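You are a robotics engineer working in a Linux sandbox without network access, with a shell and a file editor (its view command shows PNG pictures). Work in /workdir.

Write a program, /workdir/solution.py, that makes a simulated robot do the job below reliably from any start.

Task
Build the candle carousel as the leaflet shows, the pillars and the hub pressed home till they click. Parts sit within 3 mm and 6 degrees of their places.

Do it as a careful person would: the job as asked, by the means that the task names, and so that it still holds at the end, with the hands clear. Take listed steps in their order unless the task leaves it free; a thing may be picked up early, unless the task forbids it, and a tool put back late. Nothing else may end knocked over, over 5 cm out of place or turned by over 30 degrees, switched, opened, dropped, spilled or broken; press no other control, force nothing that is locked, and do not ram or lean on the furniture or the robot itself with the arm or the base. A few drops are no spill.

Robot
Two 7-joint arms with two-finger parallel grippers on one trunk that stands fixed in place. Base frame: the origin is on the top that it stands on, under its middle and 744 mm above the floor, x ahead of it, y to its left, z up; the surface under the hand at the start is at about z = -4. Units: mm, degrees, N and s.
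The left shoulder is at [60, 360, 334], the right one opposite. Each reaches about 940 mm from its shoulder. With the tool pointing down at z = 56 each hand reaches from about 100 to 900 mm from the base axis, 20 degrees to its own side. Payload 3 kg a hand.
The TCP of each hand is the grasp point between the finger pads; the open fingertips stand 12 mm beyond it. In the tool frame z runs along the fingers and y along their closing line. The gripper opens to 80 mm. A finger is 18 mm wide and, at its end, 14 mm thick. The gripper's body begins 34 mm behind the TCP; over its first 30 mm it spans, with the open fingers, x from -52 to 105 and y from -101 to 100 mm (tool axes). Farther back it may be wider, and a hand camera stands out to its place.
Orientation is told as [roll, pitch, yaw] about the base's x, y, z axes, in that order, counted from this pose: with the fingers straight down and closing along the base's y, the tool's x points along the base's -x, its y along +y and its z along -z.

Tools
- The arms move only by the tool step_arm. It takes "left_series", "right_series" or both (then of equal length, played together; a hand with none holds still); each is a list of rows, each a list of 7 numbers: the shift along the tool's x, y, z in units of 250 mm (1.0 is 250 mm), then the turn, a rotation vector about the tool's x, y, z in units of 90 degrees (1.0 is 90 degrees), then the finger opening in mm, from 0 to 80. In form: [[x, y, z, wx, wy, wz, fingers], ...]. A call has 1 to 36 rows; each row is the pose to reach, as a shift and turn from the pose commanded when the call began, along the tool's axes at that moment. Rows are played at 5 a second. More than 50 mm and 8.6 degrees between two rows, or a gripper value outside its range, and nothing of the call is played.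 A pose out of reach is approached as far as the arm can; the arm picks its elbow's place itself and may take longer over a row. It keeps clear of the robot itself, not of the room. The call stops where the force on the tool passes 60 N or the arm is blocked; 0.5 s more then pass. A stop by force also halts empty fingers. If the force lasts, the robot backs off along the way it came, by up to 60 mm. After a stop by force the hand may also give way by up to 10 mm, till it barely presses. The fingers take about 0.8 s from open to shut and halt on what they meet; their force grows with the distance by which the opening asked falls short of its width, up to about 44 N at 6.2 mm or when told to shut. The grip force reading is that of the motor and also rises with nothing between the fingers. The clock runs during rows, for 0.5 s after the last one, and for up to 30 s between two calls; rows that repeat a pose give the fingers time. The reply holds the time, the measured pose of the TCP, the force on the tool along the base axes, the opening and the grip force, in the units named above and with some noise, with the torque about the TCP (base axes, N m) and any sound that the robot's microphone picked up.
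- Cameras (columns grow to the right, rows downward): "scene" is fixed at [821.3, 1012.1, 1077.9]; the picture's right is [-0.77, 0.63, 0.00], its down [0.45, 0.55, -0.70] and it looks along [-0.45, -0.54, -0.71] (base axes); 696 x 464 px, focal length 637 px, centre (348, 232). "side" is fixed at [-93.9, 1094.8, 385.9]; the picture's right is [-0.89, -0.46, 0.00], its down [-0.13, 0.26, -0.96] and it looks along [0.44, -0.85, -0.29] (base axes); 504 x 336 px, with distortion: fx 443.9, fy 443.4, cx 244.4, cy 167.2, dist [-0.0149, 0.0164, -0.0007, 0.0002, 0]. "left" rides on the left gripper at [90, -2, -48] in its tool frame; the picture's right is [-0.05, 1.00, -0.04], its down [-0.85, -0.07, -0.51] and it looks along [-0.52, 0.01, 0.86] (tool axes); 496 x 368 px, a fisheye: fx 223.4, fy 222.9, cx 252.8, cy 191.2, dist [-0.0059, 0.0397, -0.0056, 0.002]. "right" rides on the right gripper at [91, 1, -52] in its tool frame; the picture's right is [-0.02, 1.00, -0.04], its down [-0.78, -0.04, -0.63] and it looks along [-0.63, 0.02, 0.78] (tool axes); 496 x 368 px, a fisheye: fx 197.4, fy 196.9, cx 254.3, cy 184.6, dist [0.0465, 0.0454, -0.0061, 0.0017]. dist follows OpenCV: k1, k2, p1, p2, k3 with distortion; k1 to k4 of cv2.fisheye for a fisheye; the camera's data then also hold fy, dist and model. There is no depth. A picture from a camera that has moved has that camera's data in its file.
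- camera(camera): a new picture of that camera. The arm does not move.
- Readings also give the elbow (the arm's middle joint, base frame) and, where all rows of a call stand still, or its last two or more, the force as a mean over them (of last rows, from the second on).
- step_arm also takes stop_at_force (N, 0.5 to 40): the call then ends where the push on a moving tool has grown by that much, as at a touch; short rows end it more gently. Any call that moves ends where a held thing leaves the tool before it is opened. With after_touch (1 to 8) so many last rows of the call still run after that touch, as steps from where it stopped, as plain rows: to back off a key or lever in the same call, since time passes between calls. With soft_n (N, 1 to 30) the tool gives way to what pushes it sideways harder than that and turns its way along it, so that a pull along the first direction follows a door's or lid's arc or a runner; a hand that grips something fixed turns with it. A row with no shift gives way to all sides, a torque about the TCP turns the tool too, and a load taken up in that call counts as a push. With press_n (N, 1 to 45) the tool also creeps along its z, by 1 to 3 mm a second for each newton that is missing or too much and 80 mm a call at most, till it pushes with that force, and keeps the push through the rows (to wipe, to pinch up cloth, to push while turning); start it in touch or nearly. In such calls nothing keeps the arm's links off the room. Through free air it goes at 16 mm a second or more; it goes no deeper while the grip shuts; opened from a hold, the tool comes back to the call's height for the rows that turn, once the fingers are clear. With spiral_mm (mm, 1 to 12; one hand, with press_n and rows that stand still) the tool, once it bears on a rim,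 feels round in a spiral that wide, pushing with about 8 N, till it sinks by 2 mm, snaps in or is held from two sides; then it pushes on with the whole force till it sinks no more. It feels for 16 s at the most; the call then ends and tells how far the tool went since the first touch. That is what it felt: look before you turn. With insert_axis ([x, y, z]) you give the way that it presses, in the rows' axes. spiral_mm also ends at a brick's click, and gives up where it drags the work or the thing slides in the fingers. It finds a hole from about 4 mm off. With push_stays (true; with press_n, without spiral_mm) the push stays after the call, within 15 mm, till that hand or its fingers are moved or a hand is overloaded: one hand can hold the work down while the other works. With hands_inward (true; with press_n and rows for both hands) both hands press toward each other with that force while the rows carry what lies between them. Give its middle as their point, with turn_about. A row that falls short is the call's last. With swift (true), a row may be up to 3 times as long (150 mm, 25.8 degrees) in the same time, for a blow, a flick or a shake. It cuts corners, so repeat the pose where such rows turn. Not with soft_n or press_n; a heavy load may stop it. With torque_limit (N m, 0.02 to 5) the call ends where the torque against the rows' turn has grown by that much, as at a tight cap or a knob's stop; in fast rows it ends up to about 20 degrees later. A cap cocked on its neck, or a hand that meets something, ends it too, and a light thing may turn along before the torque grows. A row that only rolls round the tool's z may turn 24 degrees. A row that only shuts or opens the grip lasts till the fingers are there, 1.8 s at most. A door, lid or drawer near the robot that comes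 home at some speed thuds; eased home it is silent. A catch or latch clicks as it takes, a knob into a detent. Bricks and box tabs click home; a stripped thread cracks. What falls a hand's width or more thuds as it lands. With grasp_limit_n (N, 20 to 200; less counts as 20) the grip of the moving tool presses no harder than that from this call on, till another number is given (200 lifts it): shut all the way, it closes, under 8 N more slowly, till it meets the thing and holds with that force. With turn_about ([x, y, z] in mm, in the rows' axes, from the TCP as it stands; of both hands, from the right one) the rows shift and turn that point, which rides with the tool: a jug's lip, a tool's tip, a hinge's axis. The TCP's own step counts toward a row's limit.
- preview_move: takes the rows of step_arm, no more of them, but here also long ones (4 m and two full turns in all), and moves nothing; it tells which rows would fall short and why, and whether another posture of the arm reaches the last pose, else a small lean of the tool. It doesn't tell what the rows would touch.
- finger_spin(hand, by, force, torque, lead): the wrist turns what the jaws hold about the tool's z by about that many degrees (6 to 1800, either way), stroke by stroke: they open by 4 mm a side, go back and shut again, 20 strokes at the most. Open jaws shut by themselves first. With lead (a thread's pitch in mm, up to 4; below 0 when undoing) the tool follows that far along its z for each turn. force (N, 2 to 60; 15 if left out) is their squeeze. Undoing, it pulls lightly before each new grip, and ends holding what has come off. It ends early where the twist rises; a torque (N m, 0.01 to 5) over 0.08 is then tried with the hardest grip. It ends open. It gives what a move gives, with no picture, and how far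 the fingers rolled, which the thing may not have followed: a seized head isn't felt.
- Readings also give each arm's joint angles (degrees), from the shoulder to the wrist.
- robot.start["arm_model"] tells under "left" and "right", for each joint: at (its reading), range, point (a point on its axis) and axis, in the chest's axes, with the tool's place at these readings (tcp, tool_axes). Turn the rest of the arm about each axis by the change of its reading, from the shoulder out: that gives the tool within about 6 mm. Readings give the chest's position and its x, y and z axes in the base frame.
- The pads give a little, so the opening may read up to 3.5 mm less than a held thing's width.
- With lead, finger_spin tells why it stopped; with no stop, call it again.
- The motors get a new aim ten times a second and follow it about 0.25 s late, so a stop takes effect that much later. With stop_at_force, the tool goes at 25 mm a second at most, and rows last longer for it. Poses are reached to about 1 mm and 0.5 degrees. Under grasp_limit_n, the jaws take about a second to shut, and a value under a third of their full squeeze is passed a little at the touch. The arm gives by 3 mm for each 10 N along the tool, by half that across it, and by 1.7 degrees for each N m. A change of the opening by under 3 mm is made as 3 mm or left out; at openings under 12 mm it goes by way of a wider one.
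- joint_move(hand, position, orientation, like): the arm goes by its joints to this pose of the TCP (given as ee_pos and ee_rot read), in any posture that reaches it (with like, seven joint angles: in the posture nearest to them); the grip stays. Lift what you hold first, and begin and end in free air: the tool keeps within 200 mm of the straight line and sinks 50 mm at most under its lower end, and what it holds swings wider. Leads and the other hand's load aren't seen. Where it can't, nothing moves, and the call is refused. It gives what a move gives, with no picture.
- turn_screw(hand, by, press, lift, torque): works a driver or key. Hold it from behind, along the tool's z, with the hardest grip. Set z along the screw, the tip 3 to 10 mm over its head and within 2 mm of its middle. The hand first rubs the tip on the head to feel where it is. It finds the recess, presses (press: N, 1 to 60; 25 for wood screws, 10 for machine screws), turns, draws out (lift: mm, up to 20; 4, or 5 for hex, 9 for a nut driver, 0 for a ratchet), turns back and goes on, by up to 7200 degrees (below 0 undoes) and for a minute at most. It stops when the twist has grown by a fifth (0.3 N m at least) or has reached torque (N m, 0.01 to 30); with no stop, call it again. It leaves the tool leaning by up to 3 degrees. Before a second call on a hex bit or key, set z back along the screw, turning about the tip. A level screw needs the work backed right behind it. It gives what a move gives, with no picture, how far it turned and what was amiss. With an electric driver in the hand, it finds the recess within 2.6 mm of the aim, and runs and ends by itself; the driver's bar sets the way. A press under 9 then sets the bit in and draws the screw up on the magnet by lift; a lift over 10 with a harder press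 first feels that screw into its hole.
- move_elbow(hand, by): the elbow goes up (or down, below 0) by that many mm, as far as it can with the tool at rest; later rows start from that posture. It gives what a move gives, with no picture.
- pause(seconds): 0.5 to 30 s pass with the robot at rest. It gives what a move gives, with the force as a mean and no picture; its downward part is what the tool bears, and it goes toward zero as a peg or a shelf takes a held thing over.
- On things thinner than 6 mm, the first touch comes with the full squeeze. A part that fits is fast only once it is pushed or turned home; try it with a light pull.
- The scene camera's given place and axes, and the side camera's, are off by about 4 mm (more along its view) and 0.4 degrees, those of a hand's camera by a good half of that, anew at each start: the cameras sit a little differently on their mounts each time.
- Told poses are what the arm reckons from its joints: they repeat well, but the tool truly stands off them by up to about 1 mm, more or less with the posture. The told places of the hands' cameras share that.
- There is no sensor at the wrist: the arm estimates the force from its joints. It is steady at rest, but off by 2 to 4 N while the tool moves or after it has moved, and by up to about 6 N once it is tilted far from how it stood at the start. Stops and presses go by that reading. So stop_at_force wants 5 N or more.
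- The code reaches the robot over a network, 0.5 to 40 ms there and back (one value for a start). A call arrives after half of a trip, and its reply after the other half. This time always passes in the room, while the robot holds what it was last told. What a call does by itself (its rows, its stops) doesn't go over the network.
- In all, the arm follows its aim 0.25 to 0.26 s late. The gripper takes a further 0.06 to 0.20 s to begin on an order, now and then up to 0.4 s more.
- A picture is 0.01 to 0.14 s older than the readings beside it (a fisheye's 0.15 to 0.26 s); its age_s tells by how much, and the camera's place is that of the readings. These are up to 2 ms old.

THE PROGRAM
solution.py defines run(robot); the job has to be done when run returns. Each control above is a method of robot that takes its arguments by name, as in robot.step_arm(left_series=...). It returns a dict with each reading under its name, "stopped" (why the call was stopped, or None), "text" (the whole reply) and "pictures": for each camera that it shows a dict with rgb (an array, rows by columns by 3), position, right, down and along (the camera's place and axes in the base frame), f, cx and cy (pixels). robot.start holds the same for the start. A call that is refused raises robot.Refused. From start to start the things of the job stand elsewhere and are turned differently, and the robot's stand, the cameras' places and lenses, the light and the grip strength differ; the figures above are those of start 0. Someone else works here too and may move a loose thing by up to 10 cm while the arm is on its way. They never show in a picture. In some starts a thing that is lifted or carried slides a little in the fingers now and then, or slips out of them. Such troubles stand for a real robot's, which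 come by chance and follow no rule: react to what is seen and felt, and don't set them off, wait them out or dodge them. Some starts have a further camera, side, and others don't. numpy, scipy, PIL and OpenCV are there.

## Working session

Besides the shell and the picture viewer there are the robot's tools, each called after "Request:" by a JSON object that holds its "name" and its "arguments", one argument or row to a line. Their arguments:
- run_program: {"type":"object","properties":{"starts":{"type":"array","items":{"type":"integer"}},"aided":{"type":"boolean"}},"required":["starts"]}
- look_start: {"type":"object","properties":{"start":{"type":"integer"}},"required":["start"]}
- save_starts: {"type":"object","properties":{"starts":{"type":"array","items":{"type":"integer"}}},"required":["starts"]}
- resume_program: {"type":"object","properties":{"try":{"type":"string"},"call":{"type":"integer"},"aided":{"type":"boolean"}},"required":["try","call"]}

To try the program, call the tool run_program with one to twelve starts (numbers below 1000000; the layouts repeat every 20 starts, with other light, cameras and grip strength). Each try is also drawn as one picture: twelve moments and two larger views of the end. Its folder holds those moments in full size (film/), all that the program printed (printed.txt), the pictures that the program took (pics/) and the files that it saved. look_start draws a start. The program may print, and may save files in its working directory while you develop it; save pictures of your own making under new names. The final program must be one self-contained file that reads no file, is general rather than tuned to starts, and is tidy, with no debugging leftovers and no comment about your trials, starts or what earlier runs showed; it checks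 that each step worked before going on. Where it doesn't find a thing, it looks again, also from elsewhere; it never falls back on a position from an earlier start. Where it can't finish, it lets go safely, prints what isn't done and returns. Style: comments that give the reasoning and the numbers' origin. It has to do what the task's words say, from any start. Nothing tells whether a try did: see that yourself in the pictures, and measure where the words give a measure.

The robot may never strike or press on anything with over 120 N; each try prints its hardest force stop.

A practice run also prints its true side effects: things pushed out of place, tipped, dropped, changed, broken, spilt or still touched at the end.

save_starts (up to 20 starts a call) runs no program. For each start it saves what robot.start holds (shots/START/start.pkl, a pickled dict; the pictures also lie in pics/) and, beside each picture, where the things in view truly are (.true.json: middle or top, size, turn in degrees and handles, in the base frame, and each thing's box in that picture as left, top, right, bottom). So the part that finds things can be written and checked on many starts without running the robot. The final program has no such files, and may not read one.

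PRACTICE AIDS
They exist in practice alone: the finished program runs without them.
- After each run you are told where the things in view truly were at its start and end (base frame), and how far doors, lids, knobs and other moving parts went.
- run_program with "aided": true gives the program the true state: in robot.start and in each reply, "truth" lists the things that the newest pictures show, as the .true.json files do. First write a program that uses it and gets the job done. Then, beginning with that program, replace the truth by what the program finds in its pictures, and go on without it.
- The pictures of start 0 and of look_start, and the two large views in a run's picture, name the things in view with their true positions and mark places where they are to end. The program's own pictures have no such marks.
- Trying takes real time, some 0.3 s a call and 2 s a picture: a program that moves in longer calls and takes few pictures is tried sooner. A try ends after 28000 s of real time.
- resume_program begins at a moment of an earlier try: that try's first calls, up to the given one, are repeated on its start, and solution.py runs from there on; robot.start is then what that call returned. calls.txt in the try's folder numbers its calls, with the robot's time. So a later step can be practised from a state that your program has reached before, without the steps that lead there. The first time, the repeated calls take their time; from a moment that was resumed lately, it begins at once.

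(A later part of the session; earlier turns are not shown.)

Request:
{"name": "run_program", "arguments": {
  "starts": [47,50,51,52,53,54,55,57,58,59,67,69],
  "aided": true
}}

```text
start 47: the program ran to its end; ended at 1154 s after 997 calls; force stops 0; side effects: none; picture: runs/047_start47/film.png
truly, at the start (base frame, mm): carousel base middle [397.0, -70.0, 21.0], turned -80.0 degrees; spindle middle [419.0, 125.0, 105.0], turned -101.0 degrees; carousel disc middle [225.0, 180.0, 20.0], turned -114.0 degrees; fir tree middle [287.0, 284.0, 33.0], turned 80.0 degrees; toadstool middle [203.0, 252.0, 26.0], turned -99.0 degrees; wooden bell middle [236.0, 333.0, 27.0], turned 6.0 degrees; three-armed crown middle [398.0, -365.0, 25.0], turned 114.0 degrees; vane middle [224.0, -525.0, 27.0], turned -97.0 degrees; vane middle [271.0, -531.0, 27.0], turned -97.0 degrees; vane middle [318.0, -537.0, 27.0], turned -97.0 degrees; vane middle [364.0, -542.0, 27.0], turned -97.0 degrees; vane middle [411.0, -548.0, 27.0], turned -97.0 degrees; vane middle [458.0, -554.0, 27.0], turned -97.0 degrees; small red candle middle [353.0, 275.0, 38.0], turned 106.0 degrees; small red candle middle [345.0, 230.0, 38.0], turned -170.0 degrees; small red candle middle [336.0, 186.0, 38.0], turned 95.0 degrees
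truly, at the end (base frame, mm): carousel base middle [398.0, -71.0, 21.0], turned -80.0 degrees; spindle middle [398.0, -70.0, 121.0], turned -123.0 degrees; carousel disc middle [398.0, -71.0, 64.0], turned -74.0 degrees; fir tree middle [367.0, -80.0, 83.0], turned -78.0 degrees; toadstool middle [422.0, -93.0, 76.0], turned -89.0 degrees; wooden bell middle [406.0, -39.0, 77.0], turned 77.0 degrees; three-armed crown middle [415.0, -67.0, 188.0], turned 10.0 degrees; vane middle [354.0, -110.0, 245.0], turned -138.0 degrees; vane middle [411.0, -130.0, 245.0], turned -78.0 degrees; vane middle [341.0, -51.0, 245.0], turned 162.0 degrees; vane middle [445.0, -29.0, 244.0], turned 42.0 degrees; vane middle [457.0, -89.0, 245.0], turned -18.0 degrees; vane middle [387.0, -10.0, 245.0], turned 102.0 degrees; small red candle middle [324.0, -83.0, 54.0], turned 55.0 degrees; small red candle middle [446.0, -129.0, 54.0], turned -113.0 degrees; small red candle middle [425.0, 0.0, 54.0], turned 20.0 degrees

start 50: the program ran to its end; ended at 1202 s after 1022 calls; force stops 0; side effects: none; picture: runs/047_start50/film.png
truly, at the start (base frame, mm): carousel base middle [304.0, 3.0, 22.0], turned -102.0 degrees; spindle middle [503.0, 184.0, 105.0], turned -91.0 degrees; carousel disc middle [291.0, 208.0, 21.0], turned -113.0 degrees; fir tree middle [261.0, 391.0, 34.0], turned -72.0 degrees; toadstool middle [252.0, 279.0, 27.0], turned -51.0 degrees; wooden bell middle [308.0, 352.0, 28.0], turned 100.0 degrees; three-armed crown middle [369.0, -236.0, 25.0], turned 66.0 degrees; vane middle [222.0, -424.0, 28.0], turned -82.0 degrees; vane middle [269.0, -418.0, 28.0], turned -82.0 degrees; vane middle [315.0, -411.0, 28.0], turned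 -82.0 degrees; vane middle [361.0, -405.0, 28.0], turned -82.0 degrees; vane middle [408.0, -399.0, 28.0], turned -82.0 degrees; vane middle [454.0, -393.0, 28.0], turned -82.0 degrees; small red candle middle [412.0, 322.0, 39.0], turned -91.0 degrees; small red candle middle [412.0, 277.0, 39.0], turned -1.0 degrees; small red candle middle [401.0, 207.0, 39.0], turned 121.0 degrees
truly, at the end (base frame, mm): carousel base middle [305.0, 3.0, 22.0], turned -101.0 degrees; spindle middle [305.0, 4.0, 121.0], turned -134.0 degrees; carousel disc middle [305.0, 3.0, 65.0], turned 129.0 degrees; fir tree middle [331.0, 24.0, 83.0], turned -116.0 degrees; toadstool middle [275.0, 15.0, 77.0], turned 126.0 degrees; wooden bell middle [310.0, -29.0, 78.0], turned -17.0 degrees; three-armed crown middle [299.0, 20.0, 188.0], turned 109.0 degrees; vane middle [293.0, -55.0, 245.0], turned -102.0 degrees; vane middle [319.0, 64.0, 244.0], turned 78.0 degrees; vane middle [351.0, -36.0, 244.0], turned -42.0 degrees; vane middle [248.0, -14.0, 245.0], turned -162.0 degrees; vane middle [363.0, 23.0, 244.0], turned 18.0 degrees; vane middle [261.0, 45.0, 244.0], turned 138.0 degrees; small red candle middle [329.0, -68.0, 55.0], turned 30.0 degrees; small red candle middle [355.0, 59.0, 55.0], turned 132.0 degrees; small red candle middle [231.0, 18.0, 55.0], turned 81.0 degrees

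start 51: the program ran to its end; ended at 1104 s after 932 calls; force stops 0; side effects: none; picture: runs/047_start51/film.png
truly, at the start (base frame, mm): carousel base middle [292.0, 6.0, 19.0], turned -56.0 degrees; spindle middle [450.0, 230.0, 103.0], turned -84.0 degrees; carousel disc middle [238.0, 236.0, 18.0], turned 77.0 degrees; fir tree middle [194.0, 299.0, 31.0], turned 100.0 degrees; toadstool middle [242.0, 348.0, 25.0], turned 46.0 degrees; wooden bell middle [210.0, 407.0, 26.0], turned 171.0 degrees; three-armed crown middle [462.0, -297.0, 22.0], turned 91.0 degrees; vane middle [266.0, -424.0, 25.0], turned -92.0 degrees; vane middle [313.0, -426.0, 25.0], turned -92.0 degrees; vane middle [360.0, -428.0, 25.0], turned -92.0 degrees; vane middle [407.0, -430.0, 25.0], turned -92.0 degrees; vane middle [453.0, -432.0, 25.0], turned -92.0 degrees; vane middle [500.0, -433.0, 25.0], turned -92.0 degrees; small red candle middle [345.0, 350.0, 37.0], turned 69.0 degrees; small red candle middle [350.0, 305.0, 37.0], turned -65.0 degrees; small red candle middle [354.0, 261.0, 37.0], turned -138.0 degrees
truly, at the end (base frame, mm): carousel base middle [288.0, 6.0, 19.0], turned -61.0 degrees; spindle middle [289.0, 6.0, 119.0], turned -131.0 degrees; carousel disc middle [288.0, 6.0, 62.0], turned 58.0 degrees; fir tree middle [316.0, -12.0, 81.0], turned 147.0 degrees; toadstool middle [290.0, 39.0, 74.0], turned 122.0 degrees; wooden bell middle [259.0, -9.0, 75.0], turned 25.0 degrees; three-armed crown middle [274.0, 15.0, 185.0], turned 149.0 degrees; vane middle [257.0, -46.0, 241.0], turned -121.0 degrees; vane middle [318.0, -48.0, 241.0], turned -62.0 degrees; vane middle [321.0, 57.0, 242.0], turned 59.0 degrees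; vane middle [229.0, 7.0, 242.0], turned 178.0 degrees; vane middle [350.0, 4.0, 241.0], turned -1.0 degrees; vane middle [260.0, 59.0, 242.0], turned 118.0 degrees; small red candle middle [223.0, -30.0, 52.0], turned -46.0 degrees; small red candle middle [290.0, 81.0, 52.0], turned 158.0 degrees; small red candle middle [353.0, -33.0, 52.0], turned -118.0 degrees

start 52: the program ran to its end; ended at 1191 s after 1006 calls; force stops 0; side effects: none; picture: runs/047_start52/film.png
truly, at the start (base frame, mm): carousel base middle [340.0, -46.0, 14.0], turned -105.0 degrees; spindle middle [455.0, 209.0, 97.0], turned -92.0 degrees; carousel disc middle [268.0, 227.0, 13.0], turned 75.0 degrees; fir tree middle [216.0, 346.0, 26.0], turned -178.0 degrees; toadstool middle [272.0, 355.0, 19.0], turned 136.0 degrees; wooden bell middle [236.0, 411.0, 20.0], turned -92.0 degrees; three-armed crown middle [373.0, -225.0, 9.0], turned -168.0 degrees; vane middle [274.0, -478.0, 20.0], turned -76.0 degrees; vane middle [320.0, -467.0, 20.0], turned -76.0 degrees; vane middle [365.0, -456.0, 20.0], turned -76.0 degrees; vane middle [410.0, -445.0, 20.0], turned -76.0 degrees; vane middle [455.0, -434.0, 20.0], turned -76.0 degrees; vane middle [500.0, -422.0, 20.0], turned -76.0 degrees; small red candle middle [369.0, 348.0, 31.0], turned -92.0 degrees; small red candle middle [367.0, 303.0, 31.0], turned -179.0 degrees; small red candle middle [365.0, 259.0, 31.0], turned -164.0 degrees
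truly, at the end (base frame, mm): carousel base middle [340.0, -46.0, 14.0], turned -104.0 degrees; spindle middle [340.0, -45.0, 113.0], turned -129.0 degrees; carousel disc middle [340.0, -46.0, 56.0], turned 133.0 degrees; fir tree middle [364.0, -23.0, 75.0], turned -111.0 degrees; toadstool middle [308.0, -36.0, 68.0], turned -80.0 degrees; wooden bell middle [347.0, -78.0, 70.0], turned 109.0 degrees; three-armed crown middle [356.0, -50.0, 179.0], turned -14.0 degrees; vane middle [383.0, -86.0, 235.0], turned -44.0 degrees; vane middle [325.0, -103.0, 235.0], turned -104.0 degrees; vane middle [296.0, -2.0, 234.0], turned 136.0 degrees; vane middle [354.0, 14.0, 234.0], turned 76.0 degrees; vane middle [282.0, -60.0, 235.0], turned -164.0 degrees; vane middle [397.0, -28.0, 235.0], turned 16.0 degrees; small red candle middle [360.0, -117.0, 47.0], turned 13.0 degrees; small red candle middle [268.0, -27.0, 47.0], turned 79.0 degrees; small red candle middle [392.0, 7.0, 47.0], turned -59.0 degrees

start 53: the program ran to its end; ended at 1054 s after 939 calls; force stops 0; side effects: none; picture: runs/047_start53/film.png
truly, at the start (base frame, mm): carousel base middle [367.0, -132.0, 19.0], turned -113.0 degrees; spindle middle [423.0, 56.0, 104.0], turned -78.0 degrees; carousel disc middle [235.0, 46.0, 18.0], turned 117.0 degrees; fir tree middle [173.0, 127.0, 31.0], turned 102.0 degrees; toadstool middle [209.0, 152.0, 24.0], turned 52.0 degrees; wooden bell middle [175.0, 182.0, 25.0], turned 57.0 degrees; three-armed crown middle [446.0, -398.0, 23.0], turned -78.0 degrees; vane middle [293.0, -557.0, 25.0], turned -78.0 degrees; vane middle [340.0, -548.0, 25.0], turned -78.0 degrees; vane middle [387.0, -538.0, 25.0], turned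 -78.0 degrees; vane middle [434.0, -528.0, 25.0], turned -78.0 degrees; vane middle [480.0, -519.0, 25.0], turned -78.0 degrees; vane middle [527.0, -509.0, 25.0], turned -78.0 degrees; small red candle middle [307.0, 174.0, 36.0], turned -61.0 degrees; small red candle middle [293.0, 135.0, 36.0], turned -26.0 degrees; small red candle middle [300.0, 96.0, 36.0], turned 157.0 degrees
truly, at the end (base frame, mm): carousel base middle [368.0, -132.0, 19.0], turned -112.0 degrees; spindle middle [369.0, -132.0, 120.0], turned -98.0 degrees; carousel disc middle [368.0, -132.0, 62.0], turned -112.0 degrees; fir tree middle [337.0, -119.0, 82.0], turned -178.0 degrees; toadstool middle [373.0, -166.0, 75.0], turned 11.0 degrees; wooden bell middle [395.0, -112.0, 76.0], turned 65.0 degrees; three-armed crown middle [385.0, -139.0, 188.0], turned -22.0 degrees; vane middle [308.0, -142.0, 246.0], turned -172.0 degrees; vane middle [393.0, -75.0, 246.0], turned 68.0 degrees; vane middle [347.0, -190.0, 245.0], turned -112.0 degrees; vane middle [431.0, -124.0, 245.0], turned 8.0 degrees; vane middle [331.0, -84.0, 246.0], turned 128.0 degrees; vane middle [408.0, -182.0, 245.0], turned -52.0 degrees; small red candle middle [379.0, -207.0, 52.0], turned 25.0 degrees; small red candle middle [298.0, -103.0, 52.0], turned -109.0 degrees; small red candle middle [429.0, -85.0, 52.0], turned -118.0 degrees

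start 54: the program ran to its end; ended at 1182 s after 993 calls; force stops 0; side effects: none; picture: runs/047_start54/film.png
truly, at the start (base frame, mm): carousel base middle [349.0, -38.0, 13.0], turned -86.0 degrees; spindle middle [510.0, 226.0, 96.0], turned -77.0 degrees; carousel disc middle [294.0, 220.0, 12.0], turned -123.0 degrees; fir tree middle [285.0, 343.0, 25.0], turned 160.0 degrees; toadstool middle [242.0, 274.0, 19.0], turned -125.0 degrees; wooden bell middle [226.0, 366.0, 19.0], turned -66.0 degrees; three-armed crown middle [426.0, -322.0, 15.0], turned -19.0 degrees; vane middle [246.0, -479.0, 19.0], turned -88.0 degrees; vane middle [293.0, -478.0, 19.0], turned -88.0 degrees; vane middle [339.0, -477.0, 19.0], turned -88.0 degrees; vane middle [386.0, -475.0, 19.0], turned -88.0 degrees; vane middle [433.0, -474.0, 19.0], turned -88.0 degrees; vane middle [479.0, -473.0, 19.0], turned -88.0 degrees; small red candle middle [390.0, 337.0, 30.0], turned 175.0 degrees; small red candle middle [400.0, 294.0, 30.0], turned 170.0 degrees; small red candle middle [410.0, 250.0, 30.0], turned 176.0 degrees
truly, at the end (base frame, mm): carousel base middle [349.0, -39.0, 13.0], turned -86.0 degrees; spindle middle [349.0, -38.0, 112.0], turned -117.0 degrees; carousel disc middle [349.0, -39.0, 56.0], turned 33.0 degrees; fir tree middle [366.0, -67.0, 75.0], turned 145.0 degrees; toadstool middle [363.0, -10.0, 68.0], turned 27.0 degrees; wooden bell middle [316.0, -41.0, 69.0], turned 152.0 degrees; three-armed crown middle [366.0, -37.0, 179.0], turned 4.0 degrees; vane middle [350.0, -98.0, 235.0], turned -89.0 degrees; vane middle [296.0, -69.0, 235.0], turned -149.0 degrees; vane middle [295.0, -9.0, 234.0], turned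 151.0 degrees; vane middle [399.0, -6.0, 235.0], turned 31.0 degrees; vane middle [347.0, 23.0, 234.0], turned 91.0 degrees; vane middle [401.0, -66.0, 235.0], turned -29.0 degrees; small red candle middle [274.0, -44.0, 46.0], turned 84.0 degrees; small red candle middle [391.0, -101.0, 46.0], turned -175.0 degrees; small red candle middle [382.0, 28.0, 46.0], turned -72.0 degrees

start 55: the program ran to its end; ended at 1203 s after 991 calls; force stops 0; side effects: none; picture: runs/047_start55/film.png
truly, at the start (base frame, mm): carousel base middle [385.0, -126.0, 15.0], turned -84.0 degrees; spindle middle [460.0, 130.0, 104.0], turned -81.0 degrees; carousel disc middle [269.0, 118.0, 14.0], turned 146.0 degrees; fir tree middle [243.0, 257.0, 28.0], turned -55.0 degrees; toadstool middle [180.0, 206.0, 21.0], turned -123.0 degrees; wooden bell middle [199.0, 282.0, 22.0], turned 157.0 degrees; three-armed crown middle [438.0, -361.0, 19.0], turned 49.0 degrees; vane middle [269.0, -537.0, 22.0], turned -86.0 degrees; vane middle [319.0, -533.0, 22.0], turned -86.0 degrees; vane middle [368.0, -530.0, 22.0], turned -86.0 degrees; vane middle [417.0, -526.0, 22.0], turned -86.0 degrees; vane middle [467.0, -523.0, 22.0], turned -86.0 degrees; vane middle [516.0, -519.0, 22.0], turned -86.0 degrees; small red candle middle [345.0, 258.0, 34.0], turned -114.0 degrees; small red candle middle [353.0, 211.0, 34.0], turned -98.0 degrees; small red candle middle [368.0, 136.0, 34.0], turned -129.0 degrees
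truly, at the end (base frame, mm): carousel base middle [385.0, -126.0, 15.0], turned -84.0 degrees; spindle middle [385.0, -125.0, 121.0], turned -100.0 degrees; carousel disc middle [385.0, -126.0, 61.0], turned 38.0 degrees; fir tree middle [407.0, -152.0, 81.0], turned -83.0 degrees; toadstool middle [398.0, -94.0, 73.0], turned 5.0 degrees; wooden bell middle [351.0, -131.0, 75.0], turned 7.0 degrees; three-armed crown middle [375.0, -110.0, 191.0], turned 126.0 degrees; vane middle [393.0, -188.0, 251.0], turned -84.0 degrees; vane middle [327.0, -99.0, 251.0], turned 156.0 degrees; vane middle [445.0, -150.0, 250.0], turned -24.0 degrees; vane middle [379.0, -61.0, 250.0], turned 97.0 degrees; vane middle [335.0, -163.0, 251.0], turned -144.0 degrees; vane middle [438.0, -86.0, 250.0], turned 36.0 degrees; small red candle middle [431.0, -190.0, 51.0], turned 1.0 degrees; small red candle middle [306.0, -134.0, 51.0], turned -142.0 degrees; small red candle middle [418.0, -53.0, 51.0], turned -26.0 degrees

start 57: the program ran to its end; ended at 1139 s after 965 calls; force stops 0; side effects: none; picture: runs/047_start57/film.png
truly, at the start (base frame, mm): carousel base middle [368.0, 20.0, 16.0], turned -91.0 degrees; spindle middle [475.0, 227.0, 100.0], turned -83.0 degrees; carousel disc middle [277.0, 235.0, 15.0], turned -30.0 degrees; fir tree middle [220.0, 295.0, 28.0], turned 29.0 degrees; toadstool middle [269.0, 364.0, 22.0], turned 59.0 degrees; wooden bell middle [209.0, 395.0, 23.0], turned 80.0 degrees; three-armed crown middle [443.0, -241.0, 19.0], turned -70.0 degrees; vane middle [272.0, -460.0, 22.0], turned -81.0 degrees; vane middle [318.0, -453.0, 22.0], turned -81.0 degrees; vane middle [365.0, -446.0, 22.0], turned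 -81.0 degrees; vane middle [411.0, -439.0, 22.0], turned -81.0 degrees; vane middle [458.0, -432.0, 22.0], turned -81.0 degrees; vane middle [504.0, -425.0, 22.0], turned -81.0 degrees; small red candle middle [367.0, 353.0, 33.0], turned 19.0 degrees; small red candle middle [372.0, 308.0, 33.0], turned 132.0 degrees; small red candle middle [377.0, 263.0, 33.0], turned -94.0 degrees
truly, at the end (base frame, mm): carousel base middle [367.0, 20.0, 16.0], turned -92.0 degrees; spindle middle [367.0, 21.0, 116.0], turned -118.0 degrees; carousel disc middle [367.0, 20.0, 59.0], turned -88.0 degrees; fir tree middle [333.0, 19.0, 78.0], turned -154.0 degrees; toadstool middle [384.0, -7.0, 72.0], turned -35.0 degrees; wooden bell middle [382.0, 50.0, 72.0], turned 46.0 degrees; three-armed crown middle [384.0, 20.0, 183.0], turned -2.0 degrees; vane middle [314.0, 51.0, 239.0], turned 151.0 degrees; vane middle [368.0, -39.0, 240.0], turned -89.0 degrees; vane middle [420.0, -8.0, 240.0], turned -29.0 degrees; vane middle [366.0, 82.0, 239.0], turned 91.0 degrees; vane middle [419.0, 53.0, 239.0], turned 31.0 degrees; vane middle [315.0, -10.0, 240.0], turned -149.0 degrees; small red candle middle [292.0, 22.0, 49.0], turned -5.0 degrees; small red candle middle [407.0, 84.0, 49.0], turned -100.0 degrees; small red candle middle [403.0, -46.0, 49.0], turned -61.0 degrees

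start 58: the program ran to its end; ended at 1236 s after 1035 calls; force stops 0; side effects: none; picture: runs/047_start58/film.png
truly, at the start (base frame, mm): carousel base middle [367.0, -129.0, 15.0], turned -102.0 degrees; spindle middle [431.0, 104.0, 103.0], turned -89.0 degrees; carousel disc middle [220.0, 137.0, 14.0], turned -45.0 degrees; fir tree middle [243.0, 257.0, 28.0], turned -89.0 degrees; toadstool middle [195.0, 221.0, 21.0], turned 113.0 degrees; wooden bell middle [176.0, 298.0, 22.0], turned 34.0 degrees; three-armed crown middle [419.0, -408.0, 19.0], turned 83.0 degrees; vane middle [214.0, -549.0, 21.0], turned -90.0 degrees; vane middle [263.0, -549.0, 21.0], turned -90.0 degrees; vane middle [312.0, -549.0, 21.0], turned -90.0 degrees; vane middle [361.0, -548.0, 21.0], turned -90.0 degrees; vane middle [410.0, -548.0, 21.0], turned -90.0 degrees; vane middle [460.0, -547.0, 21.0], turned -90.0 degrees; small red candle middle [331.0, 245.0, 33.0], turned 163.0 degrees; small red candle middle [332.0, 198.0, 33.0], turned -61.0 degrees; small red candle middle [334.0, 151.0, 33.0], turned -145.0 degrees
truly, at the end (base frame, mm): carousel base middle [368.0, -129.0, 15.0], turned -102.0 degrees; spindle middle [368.0, -129.0, 120.0], turned -105.0 degrees; carousel disc middle [368.0, -129.0, 60.0], turned 136.0 degrees; fir tree middle [392.0, -105.0, 80.0], turned -25.0 degrees; toadstool middle [335.0, -121.0, 73.0], turned -28.0 degrees; wooden bell middle [378.0, -162.0, 74.0], turned 6.0 degrees; three-armed crown middle [386.0, -132.0, 189.0], turned -12.0 degrees; vane middle [307.0, -145.0, 249.0], turned -165.0 degrees; vane middle [352.0, -190.0, 249.0], turned -105.0 degrees; vane middle [324.0, -84.0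, 249.0], turned 135.0 degrees; vane middle [430.0, -113.0, 248.0], turned 15.0 degrees; vane middle [414.0, -174.0, 248.0], turned -45.0 degrees; vane middle [385.0, -67.0, 248.0], turned 75.0 degrees; small red candle middle [392.0, -203.0, 50.0], turned -149.0 degrees; small red candle middle [291.0, -113.0, 50.0], turned -122.0 degrees; small red candle middle [421.0, -70.0, 50.0], turned -39.0 degrees

start 59: the program ran to its end; ended at 1163 s after 995 calls; force stops 1, the hardest at 60 N; side effects: none; picture: runs/047_start59/film.png
truly, at the start (base frame, mm): carousel base middle [334.0, 26.0, 18.0], turned -101.0 degrees; spindle middle [515.0, 238.0, 106.0], turned -97.0 degrees; carousel disc middle [293.0, 279.0, 18.0], turned -22.0 degrees; fir tree middle [377.0, 405.0, 31.0], turned 164.0 degrees; toadstool middle [277.0, 374.0, 24.0], turned 114.0 degrees; wooden bell middle [283.0, 484.0, 25.0], turned -125.0 degrees; three-armed crown middle [375.0, -169.0, 15.0], turned -88.0 degrees; vane middle [213.0, -406.0, 25.0], turned -90.0 degrees; vane middle [262.0, -406.0, 25.0], turned -90.0 degrees; vane middle [311.0, -406.0, 25.0], turned -90.0 degrees; vane middle [360.0, -405.0, 25.0], turned -90.0 degrees; vane middle [408.0, -405.0, 25.0], turned -90.0 degrees; vane middle [457.0, -405.0, 25.0], turned -90.0 degrees; small red candle middle [438.0, 386.0, 37.0], turned -97.0 degrees; small red candle middle [432.0, 339.0, 37.0], turned -153.0 degrees; small red candle middle [426.0, 293.0, 37.0], turned -17.0 degrees
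truly, at the end (base frame, mm): carousel base middle [334.0, 27.0, 18.0], turned -102.0 degrees; spindle middle [334.0, 27.0, 122.0], turned -131.0 degrees; carousel disc middle [334.0, 27.0, 63.0], turned -93.0 degrees; fir tree middle [300.0, 28.0, 83.0], turned -77.0 degrees; toadstool middle [349.0, -4.0, 76.0], turned 3.0 degrees; wooden bell middle [352.0, 55.0, 77.0], turned -134.0 degrees; three-armed crown middle [322.0, 14.0, 192.0], turned -132.0 degrees; vane middle [276.0, 5.0, 251.0], turned -159.0 degrees; vane middle [325.0, -35.0, 251.0], turned -99.0 degrees; vane middle [345.0, 89.0, 251.0], turned 81.0 degrees; vane middle [394.0, 49.0, 250.0], turned 21.0 degrees; vane middle [384.0, -13.0, 250.0], turned -39.0 degrees; vane middle [286.0, 67.0, 251.0], turned 141.0 degrees; small red candle middle [257.0, 43.0, 53.0], turned -51.0 degrees; small red candle middle [386.0, 85.0, 53.0], turned -21.0 degrees; small red candle middle [359.0, -48.0, 53.0], turned -29.0 degrees

start 67: the program ran to its end; ended at 1164 s after 970 calls; force stops 0; side effects: none; picture: runs/047_start67/film.png
truly, at the start (base frame, mm): carousel base middle [397.0, -70.0, 21.0], turned -80.0 degrees; spindle middle [419.0, 125.0, 105.0], turned -101.0 degrees; carousel disc middle [225.0, 180.0, 20.0], turned -114.0 degrees; fir tree middle [287.0, 284.0, 33.0], turned 80.0 degrees; toadstool middle [203.0, 252.0, 26.0], turned -99.0 degrees; wooden bell middle [236.0, 333.0, 27.0], turned 6.0 degrees; three-armed crown middle [398.0, -365.0, 25.0], turned 114.0 degrees; vane middle [224.0, -525.0, 27.0], turned -97.0 degrees; vane middle [271.0, -531.0, 27.0], turned -97.0 degrees; vane middle [318.0, -537.0, 27.0], turned -97.0 degrees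; vane middle [364.0, -542.0, 27.0], turned -97.0 degrees; vane middle [411.0, -548.0, 27.0], turned -97.0 degrees; vane middle [458.0, -554.0, 27.0], turned -97.0 degrees; small red candle middle [353.0, 275.0, 38.0], turned 106.0 degrees; small red candle middle [345.0, 230.0, 38.0], turned -170.0 degrees; small red candle middle [336.0, 186.0, 38.0], turned 95.0 degrees
truly, at the end (base frame, mm): carousel base middle [397.0, -70.0, 21.0], turned -81.0 degrees; spindle middle [397.0, -70.0, 121.0], turned -121.0 degrees; carousel disc middle [397.0, -70.0, 64.0], turned 164.0 degrees; fir tree middle [406.0, -38.0, 83.0], turned -128.0 degrees; toadstool middle [365.0, -78.0, 76.0], turned 82.0 degrees; wooden bell middle [420.0, -94.0, 77.0], turned -44.0 degrees; three-armed crown middle [386.0, -56.0, 188.0], turned 129.0 degrees; vane middle [350.0, -108.0, 245.0], turned -140.0 degrees; vane middle [340.0, -48.0, 245.0], turned 160.0 degrees; vane middle [408.0, -129.0, 245.0], turned -80.0 degrees; vane middle [444.0, -29.0, 244.0], turned 40.0 degrees; vane middle [455.0, -89.0, 245.0], turned -20.0 degrees; vane middle [387.0, -8.0, 244.0], turned 100.0 degrees; small red candle middle [323.0, -82.0, 54.0], turned 66.0 degrees; small red candle middle [445.0, -129.0, 54.0], turned -113.0 degrees; small red candle middle [424.0, 1.0, 54.0], turned 20.0 degrees

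start 69: the program ran to its end; ended at 1110 s after 948 calls; force stops 0; side effects: none; picture: runs/047_start69/film.png
truly, at the start (base frame, mm): carousel base middle [339.0, -43.0, 13.0], turned -60.0 degrees; spindle middle [474.0, 172.0, 95.0], turned -91.0 degrees; carousel disc middle [284.0, 208.0, 12.0], turned -82.0 degrees; fir tree middle [271.0, 367.0, 25.0], turned -176.0 degrees; toadstool middle [321.0, 306.0, 18.0], turned -83.0 degrees; wooden bell middle [256.0, 294.0, 19.0], turned -165.0 degrees; three-armed crown middle [420.0, -312.0, 18.0], turned -16.0 degrees; vane middle [262.0, -435.0, 19.0], turned -97.0 degrees; vane middle [308.0, -440.0, 19.0], turned -97.0 degrees; vane middle [354.0, -446.0, 19.0], turned -97.0 degrees; vane middle [400.0, -451.0, 19.0], turned -97.0 degrees; vane middle [446.0, -457.0, 19.0], turned -97.0 degrees; vane middle [492.0, -463.0, 19.0], turned -97.0 degrees; small red candle middle [386.0, 309.0, 30.0], turned 173.0 degrees; small red candle middle [385.0, 265.0, 30.0], turned 119.0 degrees; small red candle middle [404.0, 217.0, 30.0], turned -32.0 degrees
truly, at the end (base frame, mm): carousel base middle [338.0, -43.0, 13.0], turned -60.0 degrees; spindle middle [339.0, -43.0, 111.0], turned -122.0 degrees; carousel disc middle [339.0, -43.0, 55.0], turned -60.0 degrees; fir tree middle [311.0, -60.0, 74.0], turned 69.0 degrees; toadstool middle [367.0, -59.0, 67.0], turned 62.0 degrees; wooden bell middle [338.0, -11.0, 68.0], turned -70.0 degrees; three-armed crown middle [354.0, -34.0, 177.0], turned 30.0 degrees; vane middle [280.0, -42.0, 233.0], turned 180.0 degrees; vane middle [370.0, -94.0, 233.0], turned -60.0 degrees; vane middle [400.0, -42.0, 232.0], turned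 0.0 degrees; vane middle [310.0, 10.0, 232.0], turned 120.0 degrees; vane middle [310.0, -94.0, 233.0], turned -120.0 degrees; vane middle [370.0, 10.0, 232.0], turned 60.0 degrees; small red candle middle [402.0, -80.0, 46.0], turned -111.0 degrees; small red candle middle [274.0, -79.0, 46.0], turned 52.0 degrees; small red candle middle [339.0, 31.0, 46.0], turned 165.0 degrees
```

```bash
cd /workdir; bash dev/sum.sh 047 8 130
```

```text
== 047_start47
[276 378s] !! side bell agr 0.93 n 71 tcp [-2. 0.4 1.5] rot [ 0.1 -0.6 0.1] foot [-2.2 0.3 1.2] w 17.2 | true mid-mine [ 0.5 -1.1 
[997 1154s] !! The carousel is built.
[997 1154s] RETURNED
== 047_start50
[314 430s] !! side toadstool agr 0.71 n 165 tcp [-0.8 0.2 0.7] rot [-0.5 2. -0.2] foot [0.5 0.5 1.2] w 24.4 | true mid-mine [ 1.1 
[349 468s] !! candle: the candle left the fingers
[686 819s] !! side hub agr 0.72 n 518 tcp [-0.2 -0. 0.1] rot [-0.2 0.7 0.1] foot [0.1 0. 0.3] w 53.0 
[750 887s] !! side vane agr 0.92 n 159 tcp [-1.5 -1.7 4.3] rot [-0.1 0.4 3.9] foot [-1.3 -0.3 4.2] w 9.9 | true mid-mine [-0. 0.1 
[1022 1202s] !! The carousel is built.
[1022 1202s] RETURNED
== 047_start51
[212 293s] !! side bell agr 0.69 n 56 tcp [ 0. 0. -0.1] rot [-0.1 -0.1 -0.1] foot [-0. 0.1 -0.1] w 17.3 | true mid-mine [-0.1 0.7 
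[932 1104s] !! The carousel is built.
[932 1104s] RETURNED
== 047_start52
[310 437s] !! side tree agr 0.75 n 44 tcp [-3.7 -0.5 1.8] rot [0. 0.6 0. ] foot [-3.5 -0.5 2. ] w 21.5 | true mid-mine [2. 0.7 3.1
[320 449s] !! side tree agr 0.88 n 37 tcp [-2.9 -0.2 1.8] rot [-0.1 1.6 -0.1] foot [-2.2 -0.2 2.4] w 21.2 | true mid-mine [2. 1.7 
[1006 1191s] !! The carousel is built.
[1006 1191s] RETURNED
== 047_start53
[939 1054s] !! The carousel is built.
[939 1054s] RETURNED
== 047_start54
[134 201s] !! the disc is not where it was
[142 212s] !! disc: something was moved
[156 227s] >> step_arm stopped in row 3 (right hand): the held thing left the tool; the commanded pose is now the measured one ['h
[157 228s] !! disc: the disc left the fingers
[993 1182s] !! The carousel is built.
[993 1182s] RETURNED
== 047_start55
[105 165s] !! the disc is not where it was
[111 172s] !! disc: something was moved
[727 880s] !! side vane agr 0.78 n 213 tcp [-2.1 -0.2 3.7] rot [-0.3 2.9 0.3] foot [-0.4 0. 2.8] w 10.5 | true mid-mine [-2.4 -1.4
[991 1203s] !! The carousel is built.
[991 1203s] RETURNED
== 047_start57
[378 494s] !! candle: joint_move was refused: it found no way there; nothing moved
[575 709s] !! side crown agr 0.83 n 501 tcp [-2.5 -0.1 1.3] rot [-0.5 0.5 -0. ] foot [-2.3 0.1 1.2] w 24.7 | true mid-mine [25.7 1
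[965 1139s] !! The carousel is built.
[965 1139s] RETURNED
== 047_start58
[82 135s] !! the hub is not where it was
[1035 1236s] !! The carousel is built.
[1035 1236s] RETURNED
== 047_start59
[995 1163s] !! The carousel is built.
[995 1163s] RETURNED
== 047_start67
[247 344s] !! side bell agr 0.81 n 69 tcp [ 0.1 -0.2 0.3] rot [ 0.1 -1.2 0.1] foot [-0.5 -0.3 -0.2] w 17.1 | true mid-mine [-0.4 0
[555 685s] !! crown: the crown left the fingers
[839 996s] !! side vane agr 0.89 n 157 tcp [-2.3 -0.4 4.2] rot [-0.2 4.3 -0.3] foot [ 0.1 -0.4 2.8] w 10.1 | true mid-mine [ 0. 1.
[970 1164s] !! The carousel is built.
[970 1164s] RETURNED
== 047_start69
[259 345s] !! side bell agr 0.86 n 69 tcp [-1.8 -0. 1.2] rot [0. 1.3 0. ] foot [-1. -0.1 1.5] w 16.6 | true mid-mine [-1. -0.4 -0.
[948 1110s] !! The carousel is built.
[948 1110s] RETURNED
```

```bash
cd /workdir; grep -n "press\|60 N\|passed" runs/047_start59/printed.txt | cut -c1-260; echo; grep "sight base" runs/047_start51/printed.txt | sed 's/  */ /g' | awk '{print $1,$2,$NF}' | uniq -f2; bash dev/pp.sh 047_start50 335 400 150 | grep -v "sight\|feel"; bash dev/pp.sh 047_start54 142 185 150| grep -v "sight\|feel";  bash dev/pp.sh 047_start67 538 580 150| grep -v "sight\|feel"
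```

```text
41:[122 182s]   press [(0.0, 8), (-0.1, 15), (-0.1, 21), (-0.3, 28), (-0.3, 10)] [ 1.  -0.8 -0.3] [ 1.7 -0.7  9.9]
148:[355 475s]   press [(0.0, 0), (0.0, 6), (-2.7, 8), (-5.2, 8), (-5.4, 15), (-5.6, 22), (-5.6, 1)] [ 0.2 -0.6 -5.6] [1.3 0.8 1. ]
164:[401 519s] >> step_arm stopped in row 1 (left hand): the force on the tool passed its limit at 60 N (the readings are from after the stop); the commanded pose is now the measured one []
165:[401 519s]   press [(0.0, 5), (-1.7, 9), (-1.8, 16), (-3.1, 18), (-6.0, 18), (-8.2, 21), (-12.0, 20), (-14.3, 20), (-17.8, 18), (-20.1, 21), (-22.6, 1)] [ -0.3   0.2 -22.6] [ 1.4 -1.8  0.6]
180:[451 568s]   press [(0.0, 6), (-2.0, 9), (-2.0, 18), (-4.4, 22), (-7.9, 20), (-10.6, 21), (-14.0, 22), (-16.2, 23), (-18.5, 22), (-21.1, 28), (-21.1, 35), (-21.0, 9)] [ -0.4   0.  -21. ] [-0.6  0.5  9.1]
197:[491 609s]   press [(0.0, 8), (-1.0, 14), (-1.0, 9)] [ 0.5 -0.6 -1. ] [0.1 3.4 9.3]
215:[531 649s]   press [(0.0, 4), (-0.2, 11), (-1.2, 16), (-1.2, 5)] [ 0.6  0.  -1.2] [ 3.  -0.5  4.6]
233:[570 686s]   press [(0.0, 2), (-0.2, 8), (-1.2, 16), (-1.2, 3)] [ 0.5  0.  -1.2] [0.1 2.6 3. ]
268:[671 791s]   press [(0.0, 8), (-0.3, 15), (-0.9, 20), (-2.0, 24), (-1.8, 8)] [ 0.2  1.3 -1.8] [-0.9  2.4  8.1]
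310:[771 896s]   press [(0.0, 6), (-0.4, 12), (-2.1, 14), (-3.9, 15), (-4.3, 20), (-4.1, 6)] [ 0.6  0.6 -4.1] [0.2 1.1 6.5]

[84 130s] -56.0
[577 690s] -61.0
[335 451s] check toadstool agr 0.85 n 79 in seat [ 0.7 -0.5 -0.2] lean 1.0 yaw 12.0 |  [ 0.1 -0.6 -0.1] foot 54.0 tilt 1 yaw 126.0
[335 451s] PICK candle right [401. 207. 58.] yaw -168 tilt 20 cost 1.1 q [ 61. 33. -1. 110. -33. 27. -104.] cpu 75
[348 467s] >> step_arm stopped in row 7 (right hand): the held thing left the tool; the commanded pose is now the measured one []
[349 468s] !! candle: the candle left the fingers
[356 479s] search candle {} [('[399.8 208.2 4.2] lean 0.0 yaw -0.0', 0.84)] 0.1s
[356 479s] PICK candle right [400. 208. 57.] yaw -168 tilt 20 cost 1.1 q [ 61. 33. -1. 110. -33. 27. -104.] cpu 76
[373 496s] rack candle [ 2.61 879. ]
[373 496s] width 13.0 exp 13.2
[373 496s] PLACE candle right [230. 19. 74.] yaw 144 tilt 20 cost 0.6 q [ 68. 6. 2. 148. -35. 36. -44.] cpu 76
[378 502s] held candle agr 0.93 n 56 tcp [-0.5 0.2 -0.3] rot [ 0. -0.1 0. ] foot [-0.6 0.2 -0.3] w 13.0 |  [ 1.6 -1.2 0.5] foot 62.0 tilt 0 yaw 81.0
[384 506s] held candle agr 0.90 n 56 tcp [ 0. -0. 0.] rot [-0. 0.3 -0. ] foot [ 0.3 -0. 0.1] w 13.0 |  [ 1.5 -0.2 0.8] foot 45.0 tilt 0 yaw 81.0
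[392 513s] press [(0.0, 2), (-0.4, 10), (-0.4, 18), (-0.4, 4)] [-0.2 -0.1 -0.4] [-1.8 1.8 3.8]
[396 516s] check candle agr 0.92 n 33 in seat [-0.1 0.5 -0.2] lean 0.7 yaw 144.0 |  [ 0.9 -0.4 -0.7] foot 21.0 tilt 0 yaw 81.0
[399 523s] PICK candle left [412. 276. 58.] yaw -108 tilt 20 cost 0.7 q [ 13. -1. 2. 160. -46. 28. -50.] cpu 78
 
[142 212s] search disc {} [('[330.2 281.2 -4.9] lean 0.2 yaw -124.9', 0.96)] 0.4s
[142 212s] !! disc: something was moved
[142 212s] PICK disc right [330. 281. 27.] yaw 163 tilt -0 cost 6.2 q [ 67. 44. 0. 91. 0. 44. -96.] cpu 43
[155 226s] width 15.5 exp 15.9
[155 226s] PLACE disc right [310. 19. 62.] yaw 82 tilt -0 cost 0.2 q [ 57. 13. -0. 146. 0. 20. -25.] cpu 43
[156 227s] >> step_arm stopped in row 3 (right hand): the held thing left the tool; the commanded pose is now the measured one ['heard: thud']
[157 228s] !! disc: the disc left the fingers
[163 238s] search disc {} [('[327.6 278.4 -4.2] lean 0.2 yaw -132.9', 0.98)] 0.4s
[163 238s] PICK disc right [328. 278. 28.] yaw 161 tilt -0 cost 6.0 q [ 67. 44. 0. 92. 0. 44. -94.] cpu 46
[177 253s] width 15.0 exp 15.9
[177 253s] PLACE disc right [310. 19. 61.] yaw 88 tilt -0 cost 0.3 q [ 57. 13. -0. 146. 0. 21. -32.] cpu 46
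[182 260s] held disc agr 0.90 n 350 tcp [-0.2 -0.7 0.3] rot [ 0.2 0.3 -0. ] foot [-0. -0.8 0.3] w 15.0 |  [ 0. -0.3 -1.2] foot 54.0 tilt 0 yaw 154.0
 
[539 663s] check pillar agr 0.91 n 115 in seat [-0.2 -0. -0.2] lean 0.2 yaw -120.0 
[542 670s] PICK crown right [ 405. -381. 38.] yaw 78 tilt 1 cost 5.4 q [ -6. 1. 2. 166. -4. 13. -78.] cpu 89
[553 682s] width 25.2 exp 26.6
[553 682s] PLACE crown right [397. -70. 201.] yaw 94 tilt 0 cost 10.3 q [ 41. -13. 0. 143. -0. 50. -53.] cpu 89
[554 683s] >> step_arm stopped in row 1 (right hand): the held thing left the tool; the commanded pose is now the measured one []
[555 685s] !! crown: the crown left the fingers
[561 694s] search crown {} [('[ 406. -380.7 15.6] lean 0.0 yaw 21.3', 0.98)] 0.1s
[561 694s] PICK crown right [ 406. -381. 36.] yaw 75 tilt 0 cost 5.4 q [ -3. 1. 0. 165. -0. 13. -79.] cpu 91
[575 708s] width 25.2 exp 26.6
[575 708s] PLACE crown right [396. -70. 201.] yaw 94 tilt -0 cost 9.1 q [ 41. -13. -0. 143. 0. 50. -53.] cpu 91
[580 714s] held crown agr 0.96 n 262 tcp [-0.6 0.5 0. ] rot [-0. 0.2 -0. ] foot [-0.6 0.5 0. ] w 25.2 |  [-0.5 -0.6 -0.8] foot 246.0 tilt 1 yaw 130.0
 
```

```bash
cd /workdir; bash dev/pp.sh 047_start59 360 456 190 | grep -v "rack"; python3 dev/calls.py 047_start59 left 388 404 | cut -c1-110; python3 dev/calls.py 047_start59 left 438 452 | cut -c1-110;  bash dev/pp.sh 047_start51 520 580 190 | grep -v "rack\|sight pillar"
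```

```text
[365 485s] sight candle agr 0.88 n 27 d [ 0.3 -0.3 0.2] rot [ 0.1 0.1 -0. ] |  [ 1. -0.7 -0.1] foot 1.0 tilt 0 yaw -153.0
[367 488s] feel miss [0.2 0.2 0.3] dF [ 0.8 -1.3 2.4]
[369 489s] sight candle agr 0.93 n 75 d [ 0.2 -0. 0.2] rot [ 0.1 0.1 -0. ] |  [ 0.7 -0.7 -0.3] foot 1.0 tilt 0 yaw -153.0
[374 494s] width 13.6 exp 13.7
[374 494s] PLACE candle left [385. 87. 74.] yaw 25 tilt 20 cost 0.5 q [ 37. 9. -1. 144. 28. 41. 37.] cpu 76
[379 501s] held candle agr 0.93 n 54 tcp [ 0.2 -0.2 0.2] rot [ 0.1 -0.2 0. ] foot [ 0.1 -0.3 0.1] w 13.6 |  [-0.6 -0.4 -0.4] foot 58.0 tilt 0 yaw -20.0
[385 505s] held candle agr 0.91 n 54 tcp [ 0. -0. 0.] rot [0. 0. 0.] foot [ 0. -0. 0.] w 13.6 |  [-0.4 -0.7 -1. ] foot 41.0 tilt 0 yaw -20.0
[391 512s] feel miss [0.5 0.5 2.7] dF [-2.8 -1.7 4.1]
[401 519s] press [(0.0, 5), (-1.7, 9), (-1.8, 16), (-3.1, 18), (-6.0, 18), (-8.2, 21), (-12.0, 20), (-14.3, 20), (-17.8, 18), (-20.1, 21), (-22.6, 1)] [ -0.3 0.2 -22.6] [ 1.4 -1.8 0.6]
[405 522s] check candle agr 0.93 n 42 in seat [-0.2 -0.2 -0.2] lean 0.3 yaw 84.0 |  [-0.1 -1.1 -1.3] foot 18.0 tilt 0 yaw -20.0
[405 522s] PICK candle left [437. 387. 56.] yaw 144 tilt 20 cost 3.1 q [ 1. 2. 2. 159. 79. 11. 69.] cpu 77
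[411 530s] sight candle agr 0.90 n 26 d [ 0.2 0.1 -0. ] rot [ 0. -0. 0.] |  [ 1.2 -0.6 0.8] foot 1.0 tilt 0 yaw -97.0
[413 532s] feel miss [ 0.2 -0.2 0.2] dF [-0.8 1.9 -2. ]
[415 534s] sight candle agr 0.95 n 73 d [0.1 0. 0. ] rot [ 0. -0.1 0. ] |  [ 1.2 -0.6 0.8] foot 1.0 tilt 0 yaw -97.0
[423 541s] width 13.6 exp 13.7
[423 541s] PLACE candle left [257. 43. 74.] yaw -167 tilt 20 cost 1.4 q [ 55. -1. 4. 160. -53. 24. -59.] cpu 78
[429 551s] held candle agr 0.93 n 56 tcp [-0. -0.3 0. ] rot [0.2 0.2 0.1] foot [ 0.2 -0.5 0.1] w 13.6 |  [ 0.3 -0.7 0.3] foot 58.0 tilt 0 yaw -49.0
[435 555s] held candle agr 0.92 n 56 tcp [ 0. -0. 0.] rot [0. 0. 0.] foot [ 0.1 -0. 0. ] w 13.6 |  [ 0.6 -0.9 0.5] foot 42.0 tilt 0 yaw -50.0
[440 560s] feel miss [-0.1 -0. 1.9] dF [-2.6 -0.7 5. ]
[451 568s] press [(0.0, 6), (-2.0, 9), (-2.0, 18), (-4.4, 22), (-7.9, 20), (-10.6, 21), (-14.0, 22), (-16.2, 23), (-18.5, 22), (-21.1, 28), (-21.1, 35), (-21.0, 9)] [ -0.4 0. -21. ] [-0.6 0.
[455 572s] check candle agr 0.89 n 41 in seat [-0.3 0. -0.3] lean 0.2 yaw -120.0 |  [ 0.4 -1.2 -1.3] foot 18.0 tilt 0 yaw -50.0
[455 572s] PICK pillar left [513. 453. 146.] yaw -24 tilt 0 cost 0.3 q [-12. -4. 0. 143. -0. 41. -35.] cpu 78
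 
388 step_ 385.3 86.2 91.9 F 2.6 2.1 -0.5 w 13.6 q 36 12 0 143 29 38 36 [-0.3, 0.4, 0.2]
389 step_ 385.4 88.0 90.4 F 3.2 1.0 0.5 w 13.6 q 36 12 0 143 29 38 36 [-0.3, 0.4, 0.3]
390 step_ 385.3 86.3 79.3 F 1.3 1.0 -1.3 w 13.6 q 36 14 0 143 30 37 35 [-5.6, -1.2, 16.9] stopped in row 7 (le
391 step_ 385.8 87.2 75.3 F 0.4 -0.7 4.6 w 13.6 q 36 15 1 143 31 36 34 [-2.5, 0.4, 6.2]
392 step_ 385.8 86.7 73.6 F -1.5 -2.3 8.8 w 13.6 q 36 15 1 143 31 36 34 [-1.0, 0.0, 2.8]
393 step_ 386.0 86.8 73.5 F -4.0 -0.8 16.3 w 13.6 q 36 15 1 143 31 36 34 [-1.2, 0.5, 2.7]
394 step_ 386.8 87.2 72.2 F -2.8 0.0 18.0 w 13.6 q 36 15 1 143 31 36 34 [-1.0, 0.5, 2.8]
395 step_ 386.5 87.3 69.3 F 1.5 -1.0 18.2 w 13.6 q 35 16 1 143 32 35 33 [-0.2, 0.4, 3.1]
396 step_ 386.1 87.2 67.1 F 0.9 0.0 20.7 w 13.6 q 36 16 1 143 31 35 33 [-0.4, 0.2, 3.0]
397 step_ 386.1 87.0 63.3 F 2.6 2.4 19.8 w 13.6 q 35 17 1 143 32 35 33 [-0.8, 0.1, 2.9]
398 step_ 385.7 87.2 61.0 F 1.3 2.9 20.5 w 13.6 q 35 17 1 143 33 34 32 [-0.9, 0.3, 2.9]
399 step_ 385.6 87.1 57.5 F 3.0 1.3 18.4 w 13.6 q 35 18 2 143 33 34 32 [-1.1, -0.0, 2.8]
400 step_ 385.8 87.0 55.2 F 1.0 -0.1 21.0 w 13.6 q 35 18 2 142 33 34 32 [-1.2, 0.0, 2.7]
401 step_ 385.5 87.4 52.7 F 1.4 -1.8 0.6 w 13.6 q 35 18 2 142 33 34 32 [-1.1, 0.2, 2.8] stops so far: 1, the h
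402 step_ 385.5 87.4 52.7 F 1.0 -2.3 -0.3 w 29.4 q 35 18 2 142 33 34 32 [0.0, 0.0, 0.0] stops so far: 1, the h
403 step_ 385.3 87.4 97.9 F 1.6 -1.1 -0.6 w 29.4 q 36 11 0 144 29 39 36 [15.5, -0.1, -42.2] stops so far: 1, t
404 pause 385.6 87.3 97.7 F 1.4 -1.2 -0.6 w 29.4 q 36 11 0 144 29 39 36  stops so far: 1, the hardest at 60 N
438 step_ 256.5 42.5 90.0 F 0.6 1.9 0.8 w 13.6 q 49 4 8 158 -60 22 -52 [-1.0, 1.1, 0.5] stops so far: 1, the h
439 step_ 256.3 42.6 90.9 F 0.6 2.0 1.0 w 13.6 q 49 4 8 158 -60 22 -53 [0.7, -0.1, -0.8] stops so far: 1, the 
440 step_ 256.4 42.7 73.9 F -2.0 1.3 6.0 w 13.6 q 49 8 7 156 -67 21 -46 [-6.0, -0.1, 17.9] stops so far: 1, th
441 step_ 256.2 42.5 71.9 F -1.3 2.9 9.2 w 13.6 q 50 8 7 156 -67 21 -46 [-1.0, -0.0, 2.8] stops so far: 1, the
442 step_ 256.3 42.3 71.9 F -2.9 3.5 18.3 w 13.6 q 50 8 7 156 -68 21 -45 [-0.8, -0.2, 2.9] stops so far: 1, th
443 step_ 256.8 42.3 69.5 F -0.6 3.7 21.6 w 13.6 q 49 9 7 156 -69 20 -45 [-0.8, -0.4, 2.9] stops so far: 1, th
444 step_ 256.5 42.7 66.0 F -3.7 1.2 20.2 w 13.6 q 50 10 6 156 -70 20 -44 [-1.3, -0.5, 2.7] stops so far: 1, t
445 step_ 256.8 42.8 63.3 F -2.3 2.2 20.7 w 13.6 q 50 10 6 155 -70 21 -44 [-1.1, -0.0, 2.8] stops so far: 1, t
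446 step_ 256.8 42.9 59.9 F 1.2 2.0 22.2 w 13.6 q 50 11 6 155 -71 20 -42 [-1.4, 0.0, 2.7] stops so far: 1, the
447 step_ 256.4 43.1 57.7 F 0.4 4.2 23.0 w 13.6 q 50 11 6 155 -72 21 -41 [-1.4, 0.1, 2.7] stops so far: 1, the
448 step_ 256.3 42.4 55.4 F 1.2 4.7 21.8 w 13.6 q 50 12 6 154 -73 20 -40 [-1.1, 0.4, 2.8] stops so far: 1, the
449 step_ 255.9 42.7 52.8 F 1.0 5.0 27.7 w 13.6 q 50 12 6 154 -73 20 -40 [-0.8, -0.3, 2.9] stops so far: 1, th
450 step_ 256.0 42.6 52.8 F -1.7 6.1 35.4 w 13.6 q 50 12 6 154 -73 20 -40 [-0.5, 0.1, 3.0] stops so far: 1, th
451 step_ 256.0 42.7 52.9 F -0.6 0.5 9.1 w 13.6 q 50 12 6 154 -74 20 -40 [2.9, 0.8, -8.4] stops so far: 1, the
452 step_ 256.0 42.9 52.8 F 2.3 0.8 2.3 w 29.4 q 50 12 6 154 -74 20 -40 [0.0, 0.0, 0.0] stops so far: 1, the h
[520 630s] >> step_arm None ['heard: snap']
[521 631s] press [(0.0, 2), (-0.2, 8), (-1.0, 16), (-1.0, 2)] [ 0. -0.1 -1. ] [2.2 0.7 2.1]
[525 634s] check pillar agr 0.77 n 98 in seat [ 0. 0.3 -0.1] lean 0.1 yaw 120.0 
[528 641s] PICK crown right [ 461. -314. 36.] yaw -29 tilt 12 cost 4.1 q [ 6. 10. -0. 147. 7. 35. 30.] cpu 93
[532 646s] sight crown agr 0.97 n 285 d [ 1. 0.3 -1.7] rot [ 0.7 -0.2 0. ] |  [ 0.8 -0.4 -1.2] foot 6.0 tilt 4 yaw 91.0
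[534 649s] feel miss [-0.3 -0.1 -0. ] dF [0.4 0.2 0. ]
[536 650s] sight crown agr 0.98 n 642 d [-0. 0. 0.3] rot [ 0. -0. 0.] |  [ 0.8 -0.4 -1.5] foot 6.0 tilt 4 yaw 91.0
[541 654s] width 24.1 exp 26.2
[541 654s] PLACE crown right [291. 6. 198.] yaw 34 tilt 10 cost 4.2 q [ 56. -10. -0. 138. 4. 61. 20.] cpu 94
[546 659s] held crown agr 0.99 n 324 tcp [-0. -0.1 -0.1] rot [-0. -0.2 0.1] foot [-0.1 -0.1 -0.1] w 24.1 |  [ 0.1 0.7 -1. ] foot 243.0 tilt 1 yaw 154.0
[554 667s] sight spindle agr 0.92 n 82 d [-0.2 -0.1 0.1] rot [ 0.1 0.4 -0. ] in seat [-0.1 -0.1 -0.1] lean 1.2 yaw -63.9 |  [ 0.5 0.9 -1.2] foot 18.0 tilt 1 yaw -126.0
[557 670s] held crown agr 0.98 n 324 tcp [-0. -0. 0.] rot [-0.1 0. 0.1] foot [-0. -0. 0.] w 24.1 |  [ 0. 0.8 -1.3] foot 227.0 tilt 0 yaw 154.0
[560 675s] feel miss [ 0.2 -0. 0.1] dF [ 1.8 0.4 -0.2]
[561 676s] feel miss [ 0.4 -0.5 0. ] dF [-0.3 0.2 -0.5]
[562 677s] feel miss [-0.4 0.8 0.1] dF [ 0.1 0. -0.3]
[568 683s] feel miss [-0.3 -0.3 7.8] dF [-1.1 -1.4 1.7]
[573 687s] press [(0.0, 1), (-2.5, 2), (-5.0, 4), (-6.1, 8), (-6.4, 15), (-6.3, 1)] [-1. 1. -6.3] [ 0.1 -0.2 0.6]
[577 690s] check crown agr 0.98 n 289 in seat [ 1.1 -0.6 -0.4] lean 0.4 yaw -0.0 |  [ 1.2 1. -1.6] foot 175.0 tilt 0 yaw 149.0
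[580 697s] PICK hub left [ 295. -272. 36.] yaw 100 tilt 10 cost 7.5 q [ 65. 37. 4. 106. -1. 27. -190.] cpu 100
 
```

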